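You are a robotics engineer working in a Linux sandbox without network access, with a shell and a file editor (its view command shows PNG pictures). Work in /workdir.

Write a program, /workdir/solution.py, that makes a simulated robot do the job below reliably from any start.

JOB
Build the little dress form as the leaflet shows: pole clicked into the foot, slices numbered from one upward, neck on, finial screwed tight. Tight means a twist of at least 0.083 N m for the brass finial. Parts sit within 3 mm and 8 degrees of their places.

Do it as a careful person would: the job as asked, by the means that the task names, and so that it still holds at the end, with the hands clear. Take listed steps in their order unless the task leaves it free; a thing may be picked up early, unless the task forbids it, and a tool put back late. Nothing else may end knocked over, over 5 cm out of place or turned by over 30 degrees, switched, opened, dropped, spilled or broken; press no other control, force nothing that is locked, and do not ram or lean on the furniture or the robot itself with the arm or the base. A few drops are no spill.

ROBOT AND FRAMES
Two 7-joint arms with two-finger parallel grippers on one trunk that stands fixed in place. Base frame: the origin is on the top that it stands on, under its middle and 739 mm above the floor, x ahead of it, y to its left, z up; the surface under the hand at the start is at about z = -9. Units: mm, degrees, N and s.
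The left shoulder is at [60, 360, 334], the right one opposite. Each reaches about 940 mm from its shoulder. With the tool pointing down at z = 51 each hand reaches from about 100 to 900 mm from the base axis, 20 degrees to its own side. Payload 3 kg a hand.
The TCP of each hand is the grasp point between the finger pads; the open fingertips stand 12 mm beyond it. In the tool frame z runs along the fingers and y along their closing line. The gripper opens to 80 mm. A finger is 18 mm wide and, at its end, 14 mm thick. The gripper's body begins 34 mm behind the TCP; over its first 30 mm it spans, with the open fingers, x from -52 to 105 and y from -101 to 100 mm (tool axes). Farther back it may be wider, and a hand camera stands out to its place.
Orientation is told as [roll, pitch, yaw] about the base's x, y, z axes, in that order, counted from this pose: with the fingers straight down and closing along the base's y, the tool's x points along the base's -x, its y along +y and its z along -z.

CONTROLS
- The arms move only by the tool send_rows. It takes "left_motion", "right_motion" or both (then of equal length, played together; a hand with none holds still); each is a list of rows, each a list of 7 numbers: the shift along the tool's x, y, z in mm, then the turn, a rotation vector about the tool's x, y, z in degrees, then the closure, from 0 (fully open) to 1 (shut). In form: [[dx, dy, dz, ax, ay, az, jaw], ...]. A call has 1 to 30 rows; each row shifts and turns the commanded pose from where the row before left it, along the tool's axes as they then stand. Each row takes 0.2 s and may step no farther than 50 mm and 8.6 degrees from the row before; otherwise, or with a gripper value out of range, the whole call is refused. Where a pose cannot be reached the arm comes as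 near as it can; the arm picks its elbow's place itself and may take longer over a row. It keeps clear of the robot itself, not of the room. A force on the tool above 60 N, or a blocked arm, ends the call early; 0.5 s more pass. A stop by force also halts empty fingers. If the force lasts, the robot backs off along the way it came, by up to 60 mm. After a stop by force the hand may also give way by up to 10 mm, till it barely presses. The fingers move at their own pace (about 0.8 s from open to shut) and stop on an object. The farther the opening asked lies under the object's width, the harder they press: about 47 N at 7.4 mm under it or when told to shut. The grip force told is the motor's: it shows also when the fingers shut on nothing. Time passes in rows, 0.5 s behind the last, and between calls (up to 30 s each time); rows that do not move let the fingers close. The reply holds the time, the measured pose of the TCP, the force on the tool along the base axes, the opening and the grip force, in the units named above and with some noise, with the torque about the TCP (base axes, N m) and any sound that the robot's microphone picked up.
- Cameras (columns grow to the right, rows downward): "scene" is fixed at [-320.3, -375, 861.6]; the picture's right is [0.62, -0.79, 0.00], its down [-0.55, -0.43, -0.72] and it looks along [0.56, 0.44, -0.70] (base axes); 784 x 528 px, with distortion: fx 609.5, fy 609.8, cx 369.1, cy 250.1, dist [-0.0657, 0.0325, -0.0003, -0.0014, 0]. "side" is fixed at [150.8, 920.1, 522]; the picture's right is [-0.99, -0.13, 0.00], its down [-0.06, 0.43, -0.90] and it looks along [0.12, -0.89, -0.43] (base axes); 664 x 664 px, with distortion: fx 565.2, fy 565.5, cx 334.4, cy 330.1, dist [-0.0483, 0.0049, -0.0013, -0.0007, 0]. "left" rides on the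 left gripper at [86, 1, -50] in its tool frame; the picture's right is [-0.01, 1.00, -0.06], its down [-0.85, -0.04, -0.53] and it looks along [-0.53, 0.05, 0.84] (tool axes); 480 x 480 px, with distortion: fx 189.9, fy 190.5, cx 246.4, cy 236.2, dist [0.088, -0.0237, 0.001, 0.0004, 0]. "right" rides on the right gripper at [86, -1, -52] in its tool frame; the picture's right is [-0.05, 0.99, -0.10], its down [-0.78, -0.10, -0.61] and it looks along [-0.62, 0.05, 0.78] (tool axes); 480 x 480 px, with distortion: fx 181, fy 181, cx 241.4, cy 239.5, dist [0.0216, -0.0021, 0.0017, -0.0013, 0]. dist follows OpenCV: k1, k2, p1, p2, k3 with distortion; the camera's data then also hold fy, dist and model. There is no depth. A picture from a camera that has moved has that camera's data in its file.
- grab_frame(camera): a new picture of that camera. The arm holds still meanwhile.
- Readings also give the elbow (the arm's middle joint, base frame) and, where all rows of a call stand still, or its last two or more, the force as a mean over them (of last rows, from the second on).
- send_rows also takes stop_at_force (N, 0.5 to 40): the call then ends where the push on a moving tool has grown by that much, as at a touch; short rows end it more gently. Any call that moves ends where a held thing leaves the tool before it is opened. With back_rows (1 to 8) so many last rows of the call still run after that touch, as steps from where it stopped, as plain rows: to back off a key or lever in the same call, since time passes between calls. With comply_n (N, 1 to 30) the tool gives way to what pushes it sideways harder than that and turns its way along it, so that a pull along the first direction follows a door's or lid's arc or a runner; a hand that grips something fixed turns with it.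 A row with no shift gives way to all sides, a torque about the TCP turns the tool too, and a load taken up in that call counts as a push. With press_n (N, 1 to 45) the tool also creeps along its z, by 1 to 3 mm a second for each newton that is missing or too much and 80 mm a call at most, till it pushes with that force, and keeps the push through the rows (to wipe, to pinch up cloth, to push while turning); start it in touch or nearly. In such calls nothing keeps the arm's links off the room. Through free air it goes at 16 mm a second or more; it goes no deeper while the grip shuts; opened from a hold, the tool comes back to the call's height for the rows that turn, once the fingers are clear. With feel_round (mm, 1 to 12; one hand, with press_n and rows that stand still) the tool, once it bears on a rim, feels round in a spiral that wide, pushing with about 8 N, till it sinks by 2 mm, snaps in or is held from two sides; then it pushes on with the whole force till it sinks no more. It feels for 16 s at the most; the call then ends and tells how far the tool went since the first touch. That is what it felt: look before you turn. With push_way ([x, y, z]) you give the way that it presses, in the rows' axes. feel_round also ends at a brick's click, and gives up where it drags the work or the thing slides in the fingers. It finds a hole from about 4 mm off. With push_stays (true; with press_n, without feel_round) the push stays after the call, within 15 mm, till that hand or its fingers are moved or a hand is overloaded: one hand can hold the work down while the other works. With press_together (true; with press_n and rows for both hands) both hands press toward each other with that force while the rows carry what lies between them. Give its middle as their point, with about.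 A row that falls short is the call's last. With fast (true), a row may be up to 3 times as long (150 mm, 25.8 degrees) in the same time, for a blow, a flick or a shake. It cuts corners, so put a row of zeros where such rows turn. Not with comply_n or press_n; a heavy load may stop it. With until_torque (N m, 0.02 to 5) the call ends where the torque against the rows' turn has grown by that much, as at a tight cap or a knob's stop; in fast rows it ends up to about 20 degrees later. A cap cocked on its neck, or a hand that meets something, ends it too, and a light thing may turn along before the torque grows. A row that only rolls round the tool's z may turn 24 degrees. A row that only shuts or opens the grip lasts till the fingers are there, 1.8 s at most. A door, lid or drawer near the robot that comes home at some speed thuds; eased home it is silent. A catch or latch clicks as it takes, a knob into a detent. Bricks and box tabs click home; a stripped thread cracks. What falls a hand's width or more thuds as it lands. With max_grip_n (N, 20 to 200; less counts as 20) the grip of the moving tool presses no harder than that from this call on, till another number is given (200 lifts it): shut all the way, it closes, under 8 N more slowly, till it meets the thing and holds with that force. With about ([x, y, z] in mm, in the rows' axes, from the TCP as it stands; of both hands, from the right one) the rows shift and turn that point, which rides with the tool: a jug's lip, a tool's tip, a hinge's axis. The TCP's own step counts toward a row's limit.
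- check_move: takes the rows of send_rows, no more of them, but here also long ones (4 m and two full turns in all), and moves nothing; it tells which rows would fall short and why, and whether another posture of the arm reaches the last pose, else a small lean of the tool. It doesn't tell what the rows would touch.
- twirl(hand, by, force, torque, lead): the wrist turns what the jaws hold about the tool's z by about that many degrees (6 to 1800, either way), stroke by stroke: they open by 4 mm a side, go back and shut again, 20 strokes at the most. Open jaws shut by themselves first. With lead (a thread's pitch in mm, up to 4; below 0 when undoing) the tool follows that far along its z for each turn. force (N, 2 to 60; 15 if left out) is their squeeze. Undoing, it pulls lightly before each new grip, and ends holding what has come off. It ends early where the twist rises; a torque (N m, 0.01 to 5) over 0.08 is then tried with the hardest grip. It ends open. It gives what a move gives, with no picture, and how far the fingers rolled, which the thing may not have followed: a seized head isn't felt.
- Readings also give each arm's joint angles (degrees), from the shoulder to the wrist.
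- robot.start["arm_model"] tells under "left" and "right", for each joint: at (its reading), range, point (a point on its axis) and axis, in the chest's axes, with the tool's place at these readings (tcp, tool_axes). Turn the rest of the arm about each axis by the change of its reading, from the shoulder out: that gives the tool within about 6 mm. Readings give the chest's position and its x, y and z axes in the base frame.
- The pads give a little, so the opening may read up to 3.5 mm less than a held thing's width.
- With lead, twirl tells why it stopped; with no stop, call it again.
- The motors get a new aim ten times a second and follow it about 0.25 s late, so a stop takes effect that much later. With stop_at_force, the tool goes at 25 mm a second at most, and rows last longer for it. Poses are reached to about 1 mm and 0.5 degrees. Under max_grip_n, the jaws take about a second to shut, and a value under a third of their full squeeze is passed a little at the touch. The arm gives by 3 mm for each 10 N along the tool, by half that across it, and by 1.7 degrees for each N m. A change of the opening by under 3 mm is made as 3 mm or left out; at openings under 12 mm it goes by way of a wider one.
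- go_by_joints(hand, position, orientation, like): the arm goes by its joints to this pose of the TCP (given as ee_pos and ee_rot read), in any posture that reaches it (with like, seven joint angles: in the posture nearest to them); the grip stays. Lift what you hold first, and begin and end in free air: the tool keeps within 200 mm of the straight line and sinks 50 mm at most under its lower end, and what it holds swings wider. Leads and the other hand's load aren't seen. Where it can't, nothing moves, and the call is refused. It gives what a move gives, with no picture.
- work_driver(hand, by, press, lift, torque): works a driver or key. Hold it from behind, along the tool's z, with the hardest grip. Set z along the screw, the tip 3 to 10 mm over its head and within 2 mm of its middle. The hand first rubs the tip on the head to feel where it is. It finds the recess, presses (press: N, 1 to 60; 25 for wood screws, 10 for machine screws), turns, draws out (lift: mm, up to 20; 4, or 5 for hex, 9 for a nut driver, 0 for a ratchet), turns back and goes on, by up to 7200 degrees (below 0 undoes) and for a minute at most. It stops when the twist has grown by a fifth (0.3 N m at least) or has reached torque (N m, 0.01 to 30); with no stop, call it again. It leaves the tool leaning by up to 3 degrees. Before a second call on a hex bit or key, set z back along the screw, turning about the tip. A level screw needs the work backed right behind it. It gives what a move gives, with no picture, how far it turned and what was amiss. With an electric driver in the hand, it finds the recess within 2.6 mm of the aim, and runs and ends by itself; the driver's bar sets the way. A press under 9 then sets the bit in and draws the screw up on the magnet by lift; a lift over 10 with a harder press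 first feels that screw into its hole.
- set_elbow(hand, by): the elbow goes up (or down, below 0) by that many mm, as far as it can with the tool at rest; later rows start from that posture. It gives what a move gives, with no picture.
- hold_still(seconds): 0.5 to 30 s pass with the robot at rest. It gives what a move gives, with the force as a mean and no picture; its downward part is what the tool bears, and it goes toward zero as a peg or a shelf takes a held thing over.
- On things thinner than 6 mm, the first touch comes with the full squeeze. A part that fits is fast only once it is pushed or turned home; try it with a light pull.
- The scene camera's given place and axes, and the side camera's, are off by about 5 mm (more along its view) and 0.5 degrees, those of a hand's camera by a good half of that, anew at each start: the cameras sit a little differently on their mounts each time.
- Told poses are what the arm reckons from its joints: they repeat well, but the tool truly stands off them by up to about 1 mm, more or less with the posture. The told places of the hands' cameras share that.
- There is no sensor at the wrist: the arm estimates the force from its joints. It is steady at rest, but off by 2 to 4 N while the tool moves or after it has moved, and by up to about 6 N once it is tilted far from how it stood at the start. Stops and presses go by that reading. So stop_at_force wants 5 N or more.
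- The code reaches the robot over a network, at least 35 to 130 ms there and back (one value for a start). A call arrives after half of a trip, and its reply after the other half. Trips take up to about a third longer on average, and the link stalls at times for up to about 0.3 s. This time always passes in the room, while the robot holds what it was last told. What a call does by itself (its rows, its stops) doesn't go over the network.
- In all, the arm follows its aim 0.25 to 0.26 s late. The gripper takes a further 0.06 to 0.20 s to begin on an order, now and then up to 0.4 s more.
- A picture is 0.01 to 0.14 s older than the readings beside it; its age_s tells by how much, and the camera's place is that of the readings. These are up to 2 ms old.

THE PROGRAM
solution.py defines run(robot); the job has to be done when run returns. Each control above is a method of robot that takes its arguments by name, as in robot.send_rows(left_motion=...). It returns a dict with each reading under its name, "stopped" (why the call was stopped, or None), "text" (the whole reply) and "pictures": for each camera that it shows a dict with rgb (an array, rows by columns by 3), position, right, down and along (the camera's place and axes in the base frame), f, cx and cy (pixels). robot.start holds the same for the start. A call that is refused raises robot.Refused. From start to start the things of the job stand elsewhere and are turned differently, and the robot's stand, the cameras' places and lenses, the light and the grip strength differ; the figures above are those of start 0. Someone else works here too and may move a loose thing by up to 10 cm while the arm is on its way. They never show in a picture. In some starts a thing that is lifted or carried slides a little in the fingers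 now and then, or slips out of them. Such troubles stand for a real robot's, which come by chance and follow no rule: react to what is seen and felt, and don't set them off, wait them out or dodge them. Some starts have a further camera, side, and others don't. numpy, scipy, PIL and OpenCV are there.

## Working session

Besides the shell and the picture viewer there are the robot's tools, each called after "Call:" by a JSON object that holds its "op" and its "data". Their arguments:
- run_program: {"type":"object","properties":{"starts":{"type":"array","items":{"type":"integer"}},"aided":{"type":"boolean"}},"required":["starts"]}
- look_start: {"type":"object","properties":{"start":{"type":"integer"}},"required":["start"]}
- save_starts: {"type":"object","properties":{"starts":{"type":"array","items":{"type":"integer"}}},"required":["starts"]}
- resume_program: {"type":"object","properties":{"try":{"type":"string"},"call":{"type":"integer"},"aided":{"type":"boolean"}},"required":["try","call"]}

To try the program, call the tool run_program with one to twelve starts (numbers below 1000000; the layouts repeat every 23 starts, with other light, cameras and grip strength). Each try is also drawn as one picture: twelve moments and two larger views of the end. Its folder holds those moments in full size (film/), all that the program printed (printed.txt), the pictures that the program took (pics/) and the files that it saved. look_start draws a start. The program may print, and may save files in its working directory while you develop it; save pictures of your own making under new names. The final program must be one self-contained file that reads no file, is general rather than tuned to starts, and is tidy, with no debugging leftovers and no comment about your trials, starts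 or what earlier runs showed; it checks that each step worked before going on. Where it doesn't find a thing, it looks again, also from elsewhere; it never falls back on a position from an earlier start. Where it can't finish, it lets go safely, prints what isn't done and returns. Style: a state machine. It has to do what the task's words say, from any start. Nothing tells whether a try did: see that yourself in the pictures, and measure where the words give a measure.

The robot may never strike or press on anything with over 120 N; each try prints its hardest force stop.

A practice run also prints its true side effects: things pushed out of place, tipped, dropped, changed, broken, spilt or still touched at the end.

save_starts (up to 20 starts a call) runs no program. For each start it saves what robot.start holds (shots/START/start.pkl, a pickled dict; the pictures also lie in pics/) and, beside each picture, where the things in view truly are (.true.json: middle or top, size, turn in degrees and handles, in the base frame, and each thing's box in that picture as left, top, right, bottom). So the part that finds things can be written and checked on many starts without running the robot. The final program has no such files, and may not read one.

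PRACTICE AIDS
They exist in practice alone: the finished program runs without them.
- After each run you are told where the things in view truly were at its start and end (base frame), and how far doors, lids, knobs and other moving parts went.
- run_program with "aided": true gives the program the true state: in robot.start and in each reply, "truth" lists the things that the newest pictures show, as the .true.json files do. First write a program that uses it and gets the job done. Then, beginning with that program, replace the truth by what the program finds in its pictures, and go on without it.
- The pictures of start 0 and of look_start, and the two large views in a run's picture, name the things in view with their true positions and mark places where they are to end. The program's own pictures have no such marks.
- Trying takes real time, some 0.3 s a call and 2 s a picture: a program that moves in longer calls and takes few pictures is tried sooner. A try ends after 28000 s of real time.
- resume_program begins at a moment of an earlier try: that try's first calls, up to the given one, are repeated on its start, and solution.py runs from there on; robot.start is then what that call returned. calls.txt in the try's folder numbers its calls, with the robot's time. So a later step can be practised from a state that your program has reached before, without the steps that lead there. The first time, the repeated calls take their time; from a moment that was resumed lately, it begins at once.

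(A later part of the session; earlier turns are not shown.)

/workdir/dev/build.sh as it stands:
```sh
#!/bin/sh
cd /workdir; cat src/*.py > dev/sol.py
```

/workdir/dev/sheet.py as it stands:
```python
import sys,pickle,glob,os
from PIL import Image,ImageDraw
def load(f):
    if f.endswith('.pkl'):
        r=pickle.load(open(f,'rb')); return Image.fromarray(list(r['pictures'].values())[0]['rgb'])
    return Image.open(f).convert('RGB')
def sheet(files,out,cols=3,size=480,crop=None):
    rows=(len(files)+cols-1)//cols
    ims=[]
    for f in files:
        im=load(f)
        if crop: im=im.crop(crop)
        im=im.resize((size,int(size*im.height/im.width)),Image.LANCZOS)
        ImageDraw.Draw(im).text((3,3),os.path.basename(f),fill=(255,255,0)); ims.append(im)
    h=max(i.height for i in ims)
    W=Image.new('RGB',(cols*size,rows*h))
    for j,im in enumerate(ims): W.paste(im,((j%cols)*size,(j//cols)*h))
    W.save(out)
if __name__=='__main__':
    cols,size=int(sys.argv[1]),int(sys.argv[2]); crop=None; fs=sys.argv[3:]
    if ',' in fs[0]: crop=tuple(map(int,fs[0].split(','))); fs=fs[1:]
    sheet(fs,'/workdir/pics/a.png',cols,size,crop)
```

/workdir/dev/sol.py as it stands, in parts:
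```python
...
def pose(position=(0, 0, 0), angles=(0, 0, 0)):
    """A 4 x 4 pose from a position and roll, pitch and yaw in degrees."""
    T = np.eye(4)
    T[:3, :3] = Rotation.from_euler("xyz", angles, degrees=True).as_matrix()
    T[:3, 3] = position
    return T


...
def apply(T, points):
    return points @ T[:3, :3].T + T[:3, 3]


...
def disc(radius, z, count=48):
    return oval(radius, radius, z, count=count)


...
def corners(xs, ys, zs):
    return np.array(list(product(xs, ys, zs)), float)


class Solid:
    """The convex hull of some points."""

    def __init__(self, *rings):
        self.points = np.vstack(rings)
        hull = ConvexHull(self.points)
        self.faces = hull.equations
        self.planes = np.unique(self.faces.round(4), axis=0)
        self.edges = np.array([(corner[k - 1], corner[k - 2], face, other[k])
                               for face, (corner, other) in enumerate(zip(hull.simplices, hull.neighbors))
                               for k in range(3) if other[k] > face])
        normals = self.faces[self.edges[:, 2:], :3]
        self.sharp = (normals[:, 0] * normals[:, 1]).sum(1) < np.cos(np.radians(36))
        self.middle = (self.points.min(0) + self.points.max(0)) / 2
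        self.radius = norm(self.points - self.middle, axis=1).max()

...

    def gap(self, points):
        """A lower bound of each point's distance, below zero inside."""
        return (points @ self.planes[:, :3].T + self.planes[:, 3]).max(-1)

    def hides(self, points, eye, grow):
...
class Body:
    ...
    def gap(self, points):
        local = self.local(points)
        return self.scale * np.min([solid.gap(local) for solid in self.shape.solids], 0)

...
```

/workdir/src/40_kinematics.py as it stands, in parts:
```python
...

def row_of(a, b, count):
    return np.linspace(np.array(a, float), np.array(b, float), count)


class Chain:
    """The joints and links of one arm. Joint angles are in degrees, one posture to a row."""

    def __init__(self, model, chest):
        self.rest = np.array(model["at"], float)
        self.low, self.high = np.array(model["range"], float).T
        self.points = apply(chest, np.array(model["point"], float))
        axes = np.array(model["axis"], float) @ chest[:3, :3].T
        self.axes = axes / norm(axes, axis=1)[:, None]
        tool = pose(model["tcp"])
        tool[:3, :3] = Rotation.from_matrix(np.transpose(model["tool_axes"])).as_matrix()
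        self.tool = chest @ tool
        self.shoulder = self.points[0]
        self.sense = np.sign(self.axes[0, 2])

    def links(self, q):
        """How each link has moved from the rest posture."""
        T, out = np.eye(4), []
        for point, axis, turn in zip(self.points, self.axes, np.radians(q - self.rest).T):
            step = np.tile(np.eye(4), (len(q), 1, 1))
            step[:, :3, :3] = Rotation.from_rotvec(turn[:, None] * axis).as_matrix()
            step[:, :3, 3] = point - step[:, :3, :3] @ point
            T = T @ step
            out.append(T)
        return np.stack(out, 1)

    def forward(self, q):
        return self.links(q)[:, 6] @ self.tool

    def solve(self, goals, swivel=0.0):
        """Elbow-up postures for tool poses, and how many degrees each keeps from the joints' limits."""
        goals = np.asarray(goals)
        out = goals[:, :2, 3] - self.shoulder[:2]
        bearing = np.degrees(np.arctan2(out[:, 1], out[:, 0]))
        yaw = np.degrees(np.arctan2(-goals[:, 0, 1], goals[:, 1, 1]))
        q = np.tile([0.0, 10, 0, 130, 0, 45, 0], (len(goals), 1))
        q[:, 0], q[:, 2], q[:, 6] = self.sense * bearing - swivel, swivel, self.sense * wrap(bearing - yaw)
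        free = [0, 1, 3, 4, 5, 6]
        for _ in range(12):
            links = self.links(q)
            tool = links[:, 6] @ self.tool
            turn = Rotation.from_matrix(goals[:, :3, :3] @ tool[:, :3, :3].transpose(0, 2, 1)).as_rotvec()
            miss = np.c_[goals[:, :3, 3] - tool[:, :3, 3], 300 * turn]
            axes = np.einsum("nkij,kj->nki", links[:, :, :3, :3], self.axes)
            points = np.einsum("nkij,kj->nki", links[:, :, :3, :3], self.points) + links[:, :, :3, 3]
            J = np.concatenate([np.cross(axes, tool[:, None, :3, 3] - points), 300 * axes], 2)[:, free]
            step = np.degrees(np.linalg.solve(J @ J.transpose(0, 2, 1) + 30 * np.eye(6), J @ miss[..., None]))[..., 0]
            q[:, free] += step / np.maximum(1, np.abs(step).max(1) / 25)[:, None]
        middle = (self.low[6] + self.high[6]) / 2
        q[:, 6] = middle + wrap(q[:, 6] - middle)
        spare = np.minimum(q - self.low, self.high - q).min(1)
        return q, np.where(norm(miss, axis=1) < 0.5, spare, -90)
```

Call:
{"op": "run_program", "data": {"starts": [0]}}

```text
start 0: the program ran to its end; ended at 44 s after 20 calls; force stops 0; side effects: none; picture: runs/013_start0/film.png
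truly, at the start (base frame, mm): iron foot middle [291.0, -13.0, 24.0], turned -95.0 degrees; number one slice middle [263.0, -360.0, 2.0], turned 82.0 degrees; number two slice middle [271.0, -119.0, 5.0], turned -117.0 degrees; number three slice middle [125.0, 56.0, -1.0], turned 97.0 degrees; number four slice middle [334.0, 298.0, 5.0], turned -1.0 degrees; number five slice middle [387.0, 18.0, 5.0], turned -6.0 degrees; number six slice middle [376.0, 141.0, 5.0], turned 179.0 degrees; number seven slice middle [219.0, 293.0, 5.0], turned -166.0 degrees; number eight slice middle [153.0, -220.0, 5.0], turned 77.0 degrees; wooden neck middle [485.0, 309.0, 3.0], turned -7.0 degrees; flat pole middle [359.0, -116.0, 84.0], turned 79.0 degrees; brass finial middle [440.0, 288.0, 11.0], turned -16.0 degrees; leaflet middle [557.0, -68.0, 124.0], turned -102.0 degrees; blue work board middle [292.0, 2.0, 6.0], turned -101.0 degrees; orange t-shirt middle [359.0, 520.0, 22.0], its own corners (two of the hem, then the upper outer ends) [[366.0, 484.0, -2.0], [374.0, 510.0, -7.0], [453.0, 560.0, -8.0], [254.0, 512.0, -7.0]], the middle of its top edge [349.0, 566.0, -7.0], 21% lying open
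truly, at the end (base frame, mm): iron foot middle [291.0, -13.0, 24.0], turned -95.0 degrees; number one slice middle [263.0, -360.0, 2.0], turned 82.0 degrees; number two slice middle [271.0, -119.0, 5.0], turned -117.0 degrees; number three slice middle [125.0, 56.0, -1.0], turned 97.0 degrees; number four slice middle [334.0, 298.0, 5.0], turned -1.0 degrees; number five slice middle [387.0, 18.0, 5.0], turned -6.0 degrees; number six slice middle [376.0, 141.0, 5.0], turned 179.0 degrees; number seven slice middle [219.0, 293.0, 5.0], turned -166.0 degrees; number eight slice middle [154.0, -220.0, 5.0], turned 77.0 degrees; wooden neck middle [485.0, 309.0, 3.0], turned -7.0 degrees; flat pole middle [359.0, -116.0, 84.0], turned 79.0 degrees; brass finial middle [440.0, 288.0, 11.0], turned -16.0 degrees
 'hardest press of base, trunk or arm so far: 39 N', 'stops so far: 1']
REF left (263, -360, 110) (0, 0, -170) [[ 74.  51.   0.  74.  -0.  55. -96.]] [48.] it found no way there; nothing moved
[263.0, -360.0, 260.5] [-0.3, -0.1, -169.9] [74.9, 41.5, -1.0, 67.7, 0.8, 71.1, -96.0] 21.6
left (153, -220, 110) (0, 0, -85) [80.9, 25.6, 0.0, 119.3, -0.0, 35.1, -4.1] [55.] -> [152.7, -219.7, 110.1] [0.2, -0.1, -85.2] [79.7, 25.5, 1.2, 119.4, -1.3, 35.0, -3.3] 24.7 None ['the right wrist leant on something, up to 7 N', 'hardest press of base, trunk or arm so far: 39 N', 'stops so far: 1']
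REF left (200, -300, 110) (0, 0, -150) [[ 78.  38.   0.  98.  -0.  44. -72.]] [61.] it found no way there; nothing moved
left (200, -300, 280) (0, 0, -150) [78.0, 24.6, 0.0, 92.2, -0.0, 63.1, -72.0] [74.] -> [200.1, -299.8, 280.1] [-0.1, -0.1, -149.9] [75.2, 24.7, 3.3, 92.2, -1.4, 63.2, -71.1] 27.3 None ['the right wrist leant on something, up to 7 N', 'hardest press of base, trunk or arm so far: 39 N', 'stops so far: 1']
left (460, 330, 600) (0, 0, 0) [4.3, -23.4, 0.0, 103.0, 0.0, 100.4, 4.3] [71.] -> [494.2, 245.0, 555.7] [0.1, 1.4, -20.7] [14.2, -16.8, 0.7, 103.5, -0.1, 94.7, -5.9] 29.8 stopped (left hand): the arm was blocked; the commanded pose is now the measured one ['the left wrist leant on something, up to 78 N', 'hardest press of base, trunk or arm so far: 56 N', 'stops so far: 2', 'stopped (left hand): the arm was blocked; the commanded pose is now the measured one']
right (300, 0, 300) (0, 0, 200) [56.3, -17.6, 0.0, 142.7, 0.0, 54.9, -143.7] [31.] -> [299.9, -0.0, 300.6] [0.0, 0.0, -159.7] [54.4, -17.7, 1.8, 142.7, 0.7, 55.0, -144.6] 34.2 None ['the left wrist leant on something, up to 12 N', 'hardest press of base, trunk or arm so far: 56 N', 'stops so far: 2']
right (300, 0, 300) (0, 0, -60) [56.3, -17.6, 0.0, 142.7, -0.0, 54.9, 116.3] [3.] -> [300.3, 0.3, 299.9] [0.0, -0.1, -59.9] [52.7, -17.5, 3.6, 142.6, 1.2, 54.9, 115.3] 41.1 None ['hardest press of base, trunk or arm so far: 56 N', 'stops so far: 2']
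right (460, -330, 600) (0, 0, 0) [4.3, -23.4, 0.0, 103.1, -0.0, 100.4, 4.3] [71.] -> [471.0, -269.8, 552.8] [0.0, 0.6, -9.0] [12.2, -22.4, 0.1, 109.3, 0.2, 93.7, 21.2] 44.0 stopped (right hand): the arm was blocked; the commanded pose is now the measured one ['the right wrist leant on something, up to 38 N', 'hardest press of base, trunk or arm so far: 56 N', 'stops so far: 3', 'stopped (right hand): the arm was blocked; the commanded pose is now the measured one']
```

```bash
cd /workdir; head -n 9 runs/013_start0/printed.txt
```

```text
right (482, -46, 380) (0, 0, 0) [36.7, -5.6, 0.0, 117.9, -0.0, 67.7, 36.7] [56.] -> [481.8, -45.9, 380.2] [0.0, -0.1, 0.1] [31.0, -5.7, 5.4, 118.0, 0.5, 67.6, 36.1] 1.2 None []
left (490, 412, 380) (0, 0, 0) [-6.9, -21.9, 0.0, 134.4, 0.0, 67.5, -6.9] [40.] -> [489.8, 411.7, 380.0] [0.0, 0.0, 0.0] [-7.8, -21.9, 0.9, 134.5, 0.3, 67.4, -7.1] 2.3 None []
right (460, -330, 600) (0, 0, 0) [4.3, -23.4, 0.0, 103.1, -0.0, 100.4, 4.3] [71.] -> [485.8, -277.1, 553.0] [-0.1, 0.9, 0.9] [11.1, -19.9, 0.0, 107.0, 0.0, 93.8, 10.2] 4.0 stopped (right hand): the arm was blocked; the commanded pose is now the measured one ['the right wrist leant on something, up to 68 N', 'hardest press of base, trunk or arm so far: 39 N', 'stops so far: 1', 'stopped (right hand): the arm was blocked; the commanded pose is now the measured one']
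left (460, 330, 600) (0, 0, 0) [4.3, -23.4, 0.0, 103.0, 0.0, 100.4, 4.3] [71.] -> [459.7, 329.4, 600.4] [0.1, -0.1, 0.0] [4.0, -23.5, 0.3, 103.1, 0.1, 100.3, 4.3] 5.6 None ['the right wrist leant on something, up to 7 N', 'hardest press of base, trunk or arm so far: 39 N', 'stops so far: 1']
left (340, 100, 280) (0, 0, 90) [42.9, -25.4, 0.0, 152.8, 0.0, 52.6, 132.9] [-14.] -> [340.0, 100.4, 280.1] [-0.2, 0.0, 89.9] [10.8, -29.7, 31.8, 152.3, 18.5, 54.9, 118.2] 9.1 None ['the right wrist leant on something, up to 5 N', 'hardest press of base, trunk or arm so far: 39 N', 'stops so far: 1']
left (340, 100, 280) (0, 0, -170) [42.9, -25.4, 0.0, 152.8, 0.0, 52.6, -127.1] [21.] -> [340.0, 100.1, 279.8] [0.1, -0.1, -170.1] [44.1, -25.4, -1.2, 152.8, -0.5, 52.6, -126.9] 15.6 None ['the right wrist leant on something, up to 5 N', 'hardest press of base, trunk or arm so far: 39 N', 'stops so far: 1']
left (340, 100, 280) (0, 0, -170) [12.7, -29.0, 30.0, 152.3, 17.3, 54.6, -140.8] [22.] -> [340.1, 100.0, 280.0] [0.1, -0.2, -170.1] [15.1, -28.3, 27.5, 152.3, 15.9, 54.4, -139.8] 17.2 None ['the right wrist leant on something, up to 7 N', 'hardest press of base, trunk or arm so far: 39 N', 'stops so far: 1']
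left (263, -360, 280) (0, 0, -170) [74.3, 40.7, 0.0, 66.3, -0.0, 73.1, -95.8] [58.] -> [263.0, -360.4, 279.7] [-0.3, -0.1, -169.9] [75.0, 41.1, -1.3, 65.6, 0.9, 73.6, -96.0] 20.4 None ['the right wrist leant on something, up to 7 N', 'hardest press of base, trunk or arm so far: 39 N', 'stops so far: 1']
REF left (263, -360, 110) (0, 0, -170) [[ 74.  51.   0.  74.  -0.  55. -96.]] [48.] it found no way there; nothing moved
```

View /workdir/runs/013_start0/film.png

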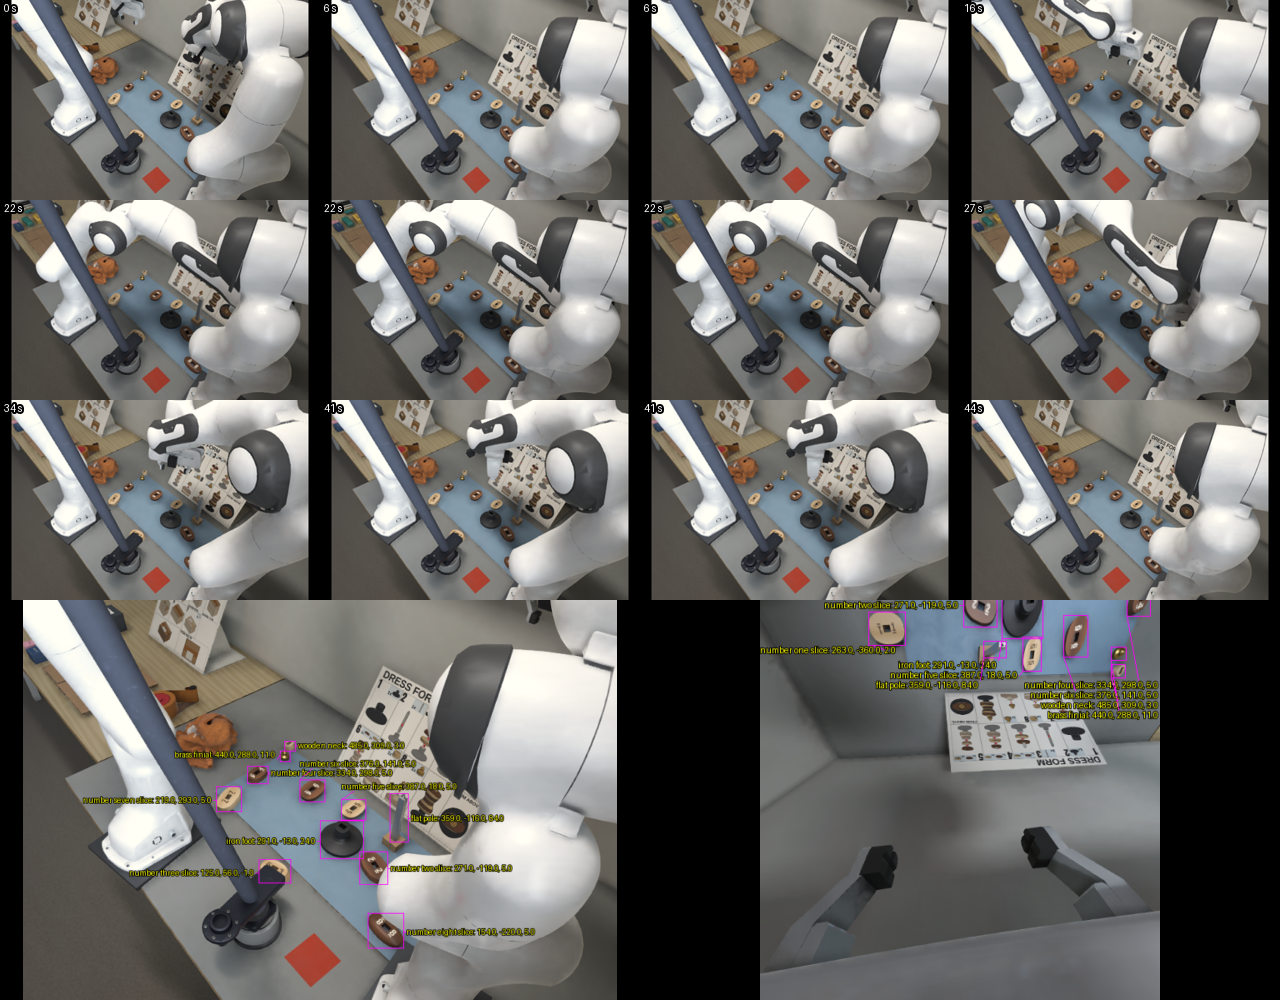

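```bash
cd /workdir; ls runs/013_start0/pics
python3 - <<'E'
import pickle,glob
for s in range(23):
    st=pickle.load(open(f'/workdir/shots/{s}/start.pkl','rb'))
    c=st['pictures'].get('side')
    if c: print(s,c['position'],c['along'],round(c['f']/c['cx'],2))
E
python3 dev/sheet.py 3 520 runs/013_start0/pics/*side*.png
```

```text
000_left.json
000_left.png
000_right.json
000_right.png
000_scene.json
000_scene.png
000_side.json
000_side.png
014_scene.json
014_scene.png
015_side.json
015_side.png
017_side.json
017_side.png
0 [150.8 920.1 522. ] [ 0.1192 -0.8938 -0.4323] 1.69
1 [  88.1 -126.6 1041.3] [ 0.1558  0.0485 -0.9866] 2.06
2 [232.8 784.8 456.6] [ 0.1338 -0.9093 -0.394 ] 2.48
3 [ 354.1 1632.2  704.6] [-0.0211 -0.9325 -0.3605] 2.59
4 [  65.3 1476.8  850.8] [ 0.2262 -0.8677 -0.4426] 2.56
5 [  10.   -73.9 1036.2] [ 0.2329  0.0582 -0.9708] 1.94
6 [  95.6 1190.1  474.5] [ 0.2085 -0.936  -0.2837] 2.65
7 [ 30.3 915.  417.9] [ 0.252  -0.9062 -0.3395] 1.88
8 [-374.4  474.7  420.6] [ 0.6745 -0.6693 -0.3117] 1.88
9 [ 206.9 1077.6  563.7] [ 0.1797 -0.9145 -0.3626] 2.67
10 [  60.5   21.  1026.5] [ 1.715e-01 -8.000e-04 -9.852e-01] 1.93
11 [  -6.1 -102.3 1075. ] [ 0.2508  0.0381 -0.9673] 2.48
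12 [  43.3 1152.   379.7] [ 0.3002 -0.932  -0.2033] 2.59
13 [-495.7 2030.1  727.4] [ 0.3424 -0.9002 -0.2691] 2.54
14 [ 475.9 1008.1  318.9] [-0.2095 -0.9495 -0.2334] 2.62
15 [  57.4   58.1 1110.3] [ 0.1886 -0.0549 -0.9805] 2.17
16 [ 240.6 1455.4  866.3] [ 0.1186 -0.8833 -0.4535] 2.6
17 [ -25.6 -124.  1047.9] [ 0.2909  0.133  -0.9475] 2.4
18 [ 563.2 1580.1  635.3] [-0.1658 -0.9359 -0.3108] 2.67
19 [141.4 730.8 333.8] [ 0.2682 -0.9358 -0.2286] 2.65
20 [-449.6 -380.5  456.2] [ 0.7726  0.527  -0.3541] 2.25
21 [  50.4   82.5 1070.4] [ 0.2694 -0.1442 -0.9522] 1.76
22 [574.9 867.7 335.1] [-0.3454 -0.9018 -0.2596] 2.35
```

View /workdir/pics/a.png

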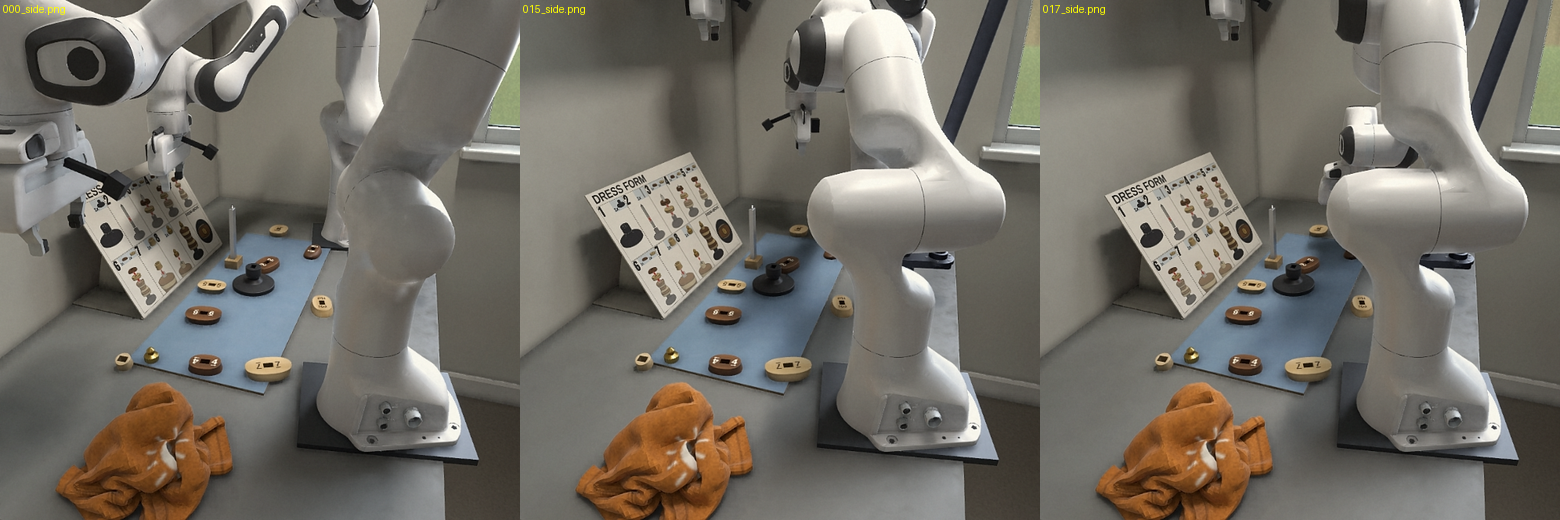

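```bash
cd /workdir; python3 dev/sheet.py 4 390 shots/{1,5,10,21,13,3,18,8}/pics/000_side.png
```

```text
(no output)
```

View /workdir/pics/a.png

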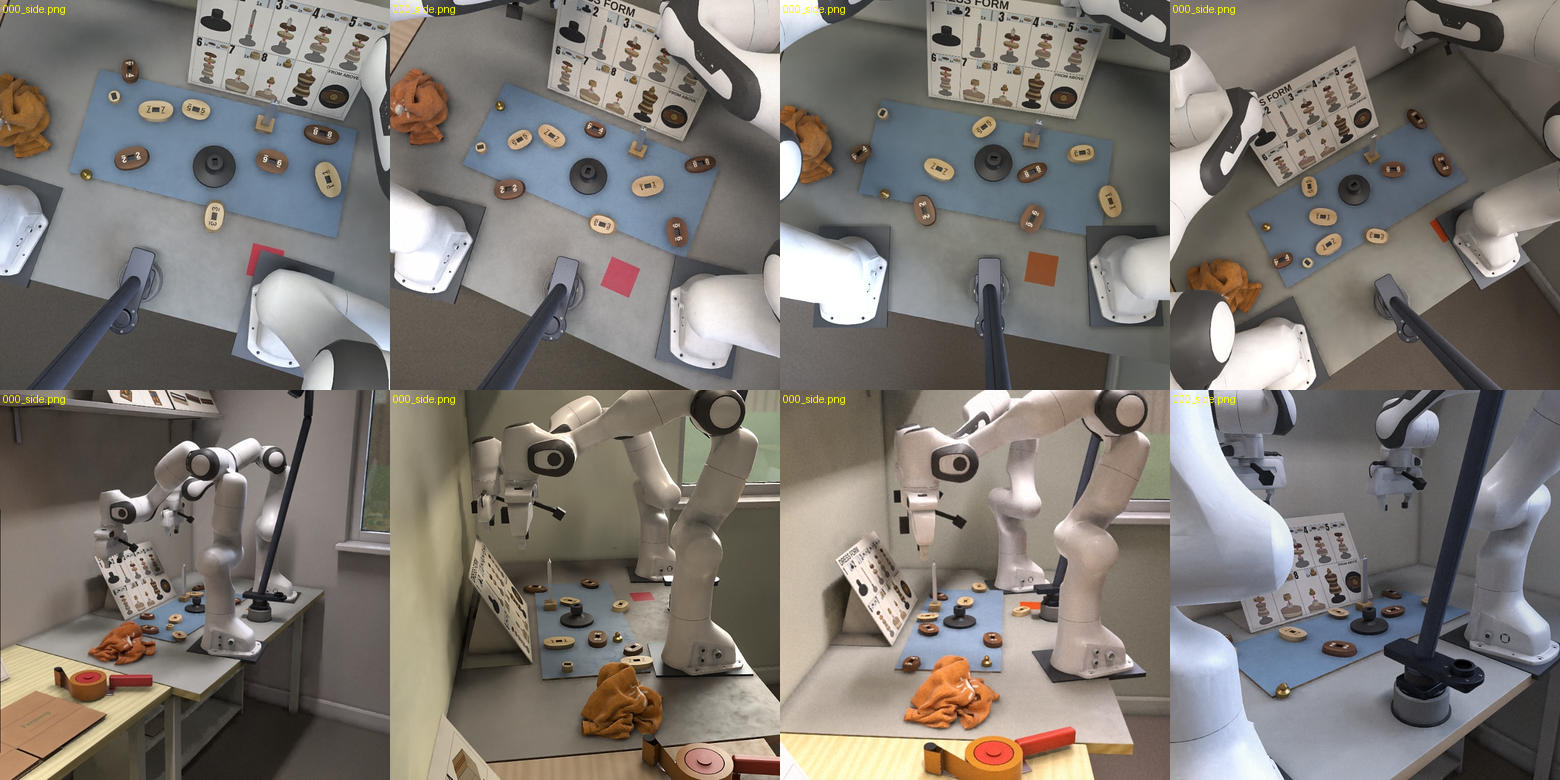

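```bash
cd /workdir
python3 - <<'E'
import re
p='/workdir/src/10_geometry.py'; s=open(p).read()
s=s.replace('''class Solid:
    """The convex hull of some points."""
''','''def row_of(a, b, count):
    return np.linspace(np.array(a, float), np.array(b, float), count)


ALL_WAYS = np.vstack([disc(np.cos(rise), np.sin(rise), 16) for rise in np.radians([0, 20, 45, 70])])


class Solid:
    """The convex hull of some points."""
''')
s=s.replace('''        self.planes = np.unique(self.faces.round(4), axis=0)
''','''        self.planes = np.unique(self.faces.round(4), axis=0)
        self.bounds = np.vstack([self.planes, np.c_[ALL_WAYS, -(self.points @ ALL_WAYS.T).max(0)]])
''')
s=s.replace('''    def gap(self, points):
        """A lower bound of each point's distance, below zero inside."""
        return (points @ self.planes[:, :3].T + self.planes[:, 3]).max(-1)
''','''    def gap(self, points, radii):
        """How far each ball keeps from the solid at the least; below zero where it reaches in."""
        gaps = norm(points - self.middle, axis=-1) - self.radius - radii
        near = gaps < 40
        depths = (points[near] @ self.bounds[:, :3].T + self.bounds[:, 3]).max(-1)
        gaps[near] = depths - np.broadcast_to(radii, gaps.shape)[near]
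        return gaps
''')
s=s.replace('''    def gap(self, points):
        local = self.local(points)
        return self.scale * np.min([solid.gap(local) for solid in self.shape.solids], 0)
''','''    def gap(self, points, radii=0.0):
        local = self.local(points)
        return self.scale * np.min([solid.gap(local, radii / self.scale) for solid in self.shape.solids], 0)
''')
open(p,'w').write(s)
p='/workdir/src/40_kinematics.py'; s=open(p).read()
s=s.replace('''def row_of(a, b, count):
    return np.linspace(np.array(a, float), np.array(b, float), count)


''','''def balls(*groups):
    """Rows of x, y, z and radius from pairs of points and their radius."""
    return np.vstack([np.c_[np.atleast_2d(points), np.full(len(np.atleast_2d(points)), radius)]
                      for points, radius in groups])


def finger_balls(opening):
    half = opening / 2
    one = balls((corners([-7, 0, 7], [half + 2, half + 12], [10, 3, -4]), 2),
                (corners([-5, 5], [half + 10], [-12]), 7), (corners([0], [half + 15], [-25]), 12))
    return np.vstack([one, one * [1, -1, 1, 1]])


def palm_balls(camera):
    return balls((corners([-10, 10], np.linspace(-79, 79, 9), [-56, -82]), 22),
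                 (corners([-9, 9], [-91, -70, 70, 91], [-44]), 10),
                 (corners([-36], [0], [-51, -75]), 17), (corners([0], [0], [-115, -140]), 47), ([-62, 0, -130], 33),
                 (row_of([36, 0, -85], camera, 4), 10), (camera + [4, 0, -5], 19))


''')
s=s.replace('''        self.sense = np.sign(self.axes[0, 2])
''','''        self.sense = np.sign(self.axes[0, 2])
        self.skin = self.link_balls()

    def link_balls(self):
        """Balls that cover each link at the rest posture, from the shoulder to the wrist."""
        shoulder, _, upper, elbow, wrist, _, _ = self.points
        up, across, along, hinge, ahead, inward, out = self.axes * self.sense
        neck = self.tool[:3, 3] - 207 * self.tool[:3, 2]
        return [
            balls((row_of(shoulder - 190 * up, shoulder - 90 * up, 3), 60),
                  (row_of(shoulder - 72 * across, shoulder + 72 * across, 5), 57)),
            balls((row_of(shoulder + 70 * along, upper - 110 * along, 4), 60)),
            balls((upper - 65 * along, 58), (row_of(elbow - 55 * hinge, elbow + 55 * hinge, 3), 57)),
            balls((row_of(wrist - 330 * ahead, wrist - 280 * ahead, 2), 58)),
            balls((row_of(wrist - 230 * ahead, wrist - 185 * ahead + 15 * inward, 2), 56),
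                  (row_of(wrist - 140 * ahead + 50 * inward, wrist - 45 * ahead + 85 * inward, 4), 42),
                  (row_of(wrist + 35 * inward, wrist + 75 * inward, 2), 56)),
            balls((row_of(wrist, neck, 3), 53), (neck - 35 * self.tool[:3, 2], 50))]
''')
s=s.replace('''    def solve(self''','''    def cover(self, q, hand):
        """The balls of the links and the hand for each posture: their middles, radii and link numbers."""
        links = self.links(q)
        links[:, 6] = links[:, 6] @ self.tool
        groups = [*self.skin, hand]
        middles = [group[:, :3] @ links[:, k, :3, :3].transpose(0, 2, 1) + links[:, k, None, :3, 3]
                   for k, group in enumerate(groups)]
        numbers = np.concatenate([np.full(len(group), k) for k, group in enumerate(groups)])
        return np.concatenate(middles, 1), np.vstack(groups)[:, 3], numbers

    def solve(self''')
open(p,'w').write(s)
E
dev/build.sh; cat > dev/ov.py <<'E'
import sys; sys.path.insert(0,'dev')
from sol import *
import pickle
def proj(c,X):
    Y=(X-c['position'])@np.array([c['right'],c['down'],c['along']]).T
    z=np.maximum(Y[...,2],1); x=Y[...,0]/z; y=Y[...,1]/z; r=x*x+y*y; k1,k2,p1,p2,k3=c['dist']
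    g=1+r*(k1+r*(k2+r*k3))
    return np.stack([c['f']*(x*g+2*p1*x*y+p2*(r+2*x*x))+c['cx'],c['fy']*(y*g+p1*(r+2*y*y)+2*p2*x*y)+c['cy']],-1),z
ims=[]
for s in map(int,sys.argv[1:]):
    st=pickle.load(open(f'shots/{s}/start.pkl','rb')); c=st['pictures']['side']
    chest=pose(st['chest position']); chest[:3,:3]=np.array(st['chest axes']).T
    k=780/c['rgb'].shape[0]; im=cv2.resize(c['rgb'],None,fx=k,fy=k,interpolation=cv2.INTER_CUBIC)
    for side,col in (('left',(255,0,0)),('right',(0,160,0))):
        C=Chain(st['arm_model'][side],chest); cam=apply(inv(C.tool),st['pictures'][side]['position'])
        M,R,N=C.cover(C.rest[None],np.vstack([finger_balls(80),palm_balls(cam)]))
        p,z=proj(c,M[0]); m=np.zeros(im.shape[:2],'u1')
        for a,b,r in zip(p,z,R):
            if b>100: cv2.circle(m,tuple((a*k).astype(int)),int(r*c['f']/b*k),255,-1)
        cv2.drawContours(im,cv2.findContours(m,cv2.RETR_LIST,cv2.CHAIN_APPROX_NONE)[0],-1,col,1)
    ims.append(im)
cv2.imwrite('pics/a.png',np.hstack(ims)[...,::-1])
E
python3 dev/ov.py 18 0
```

```text
(no output)
```

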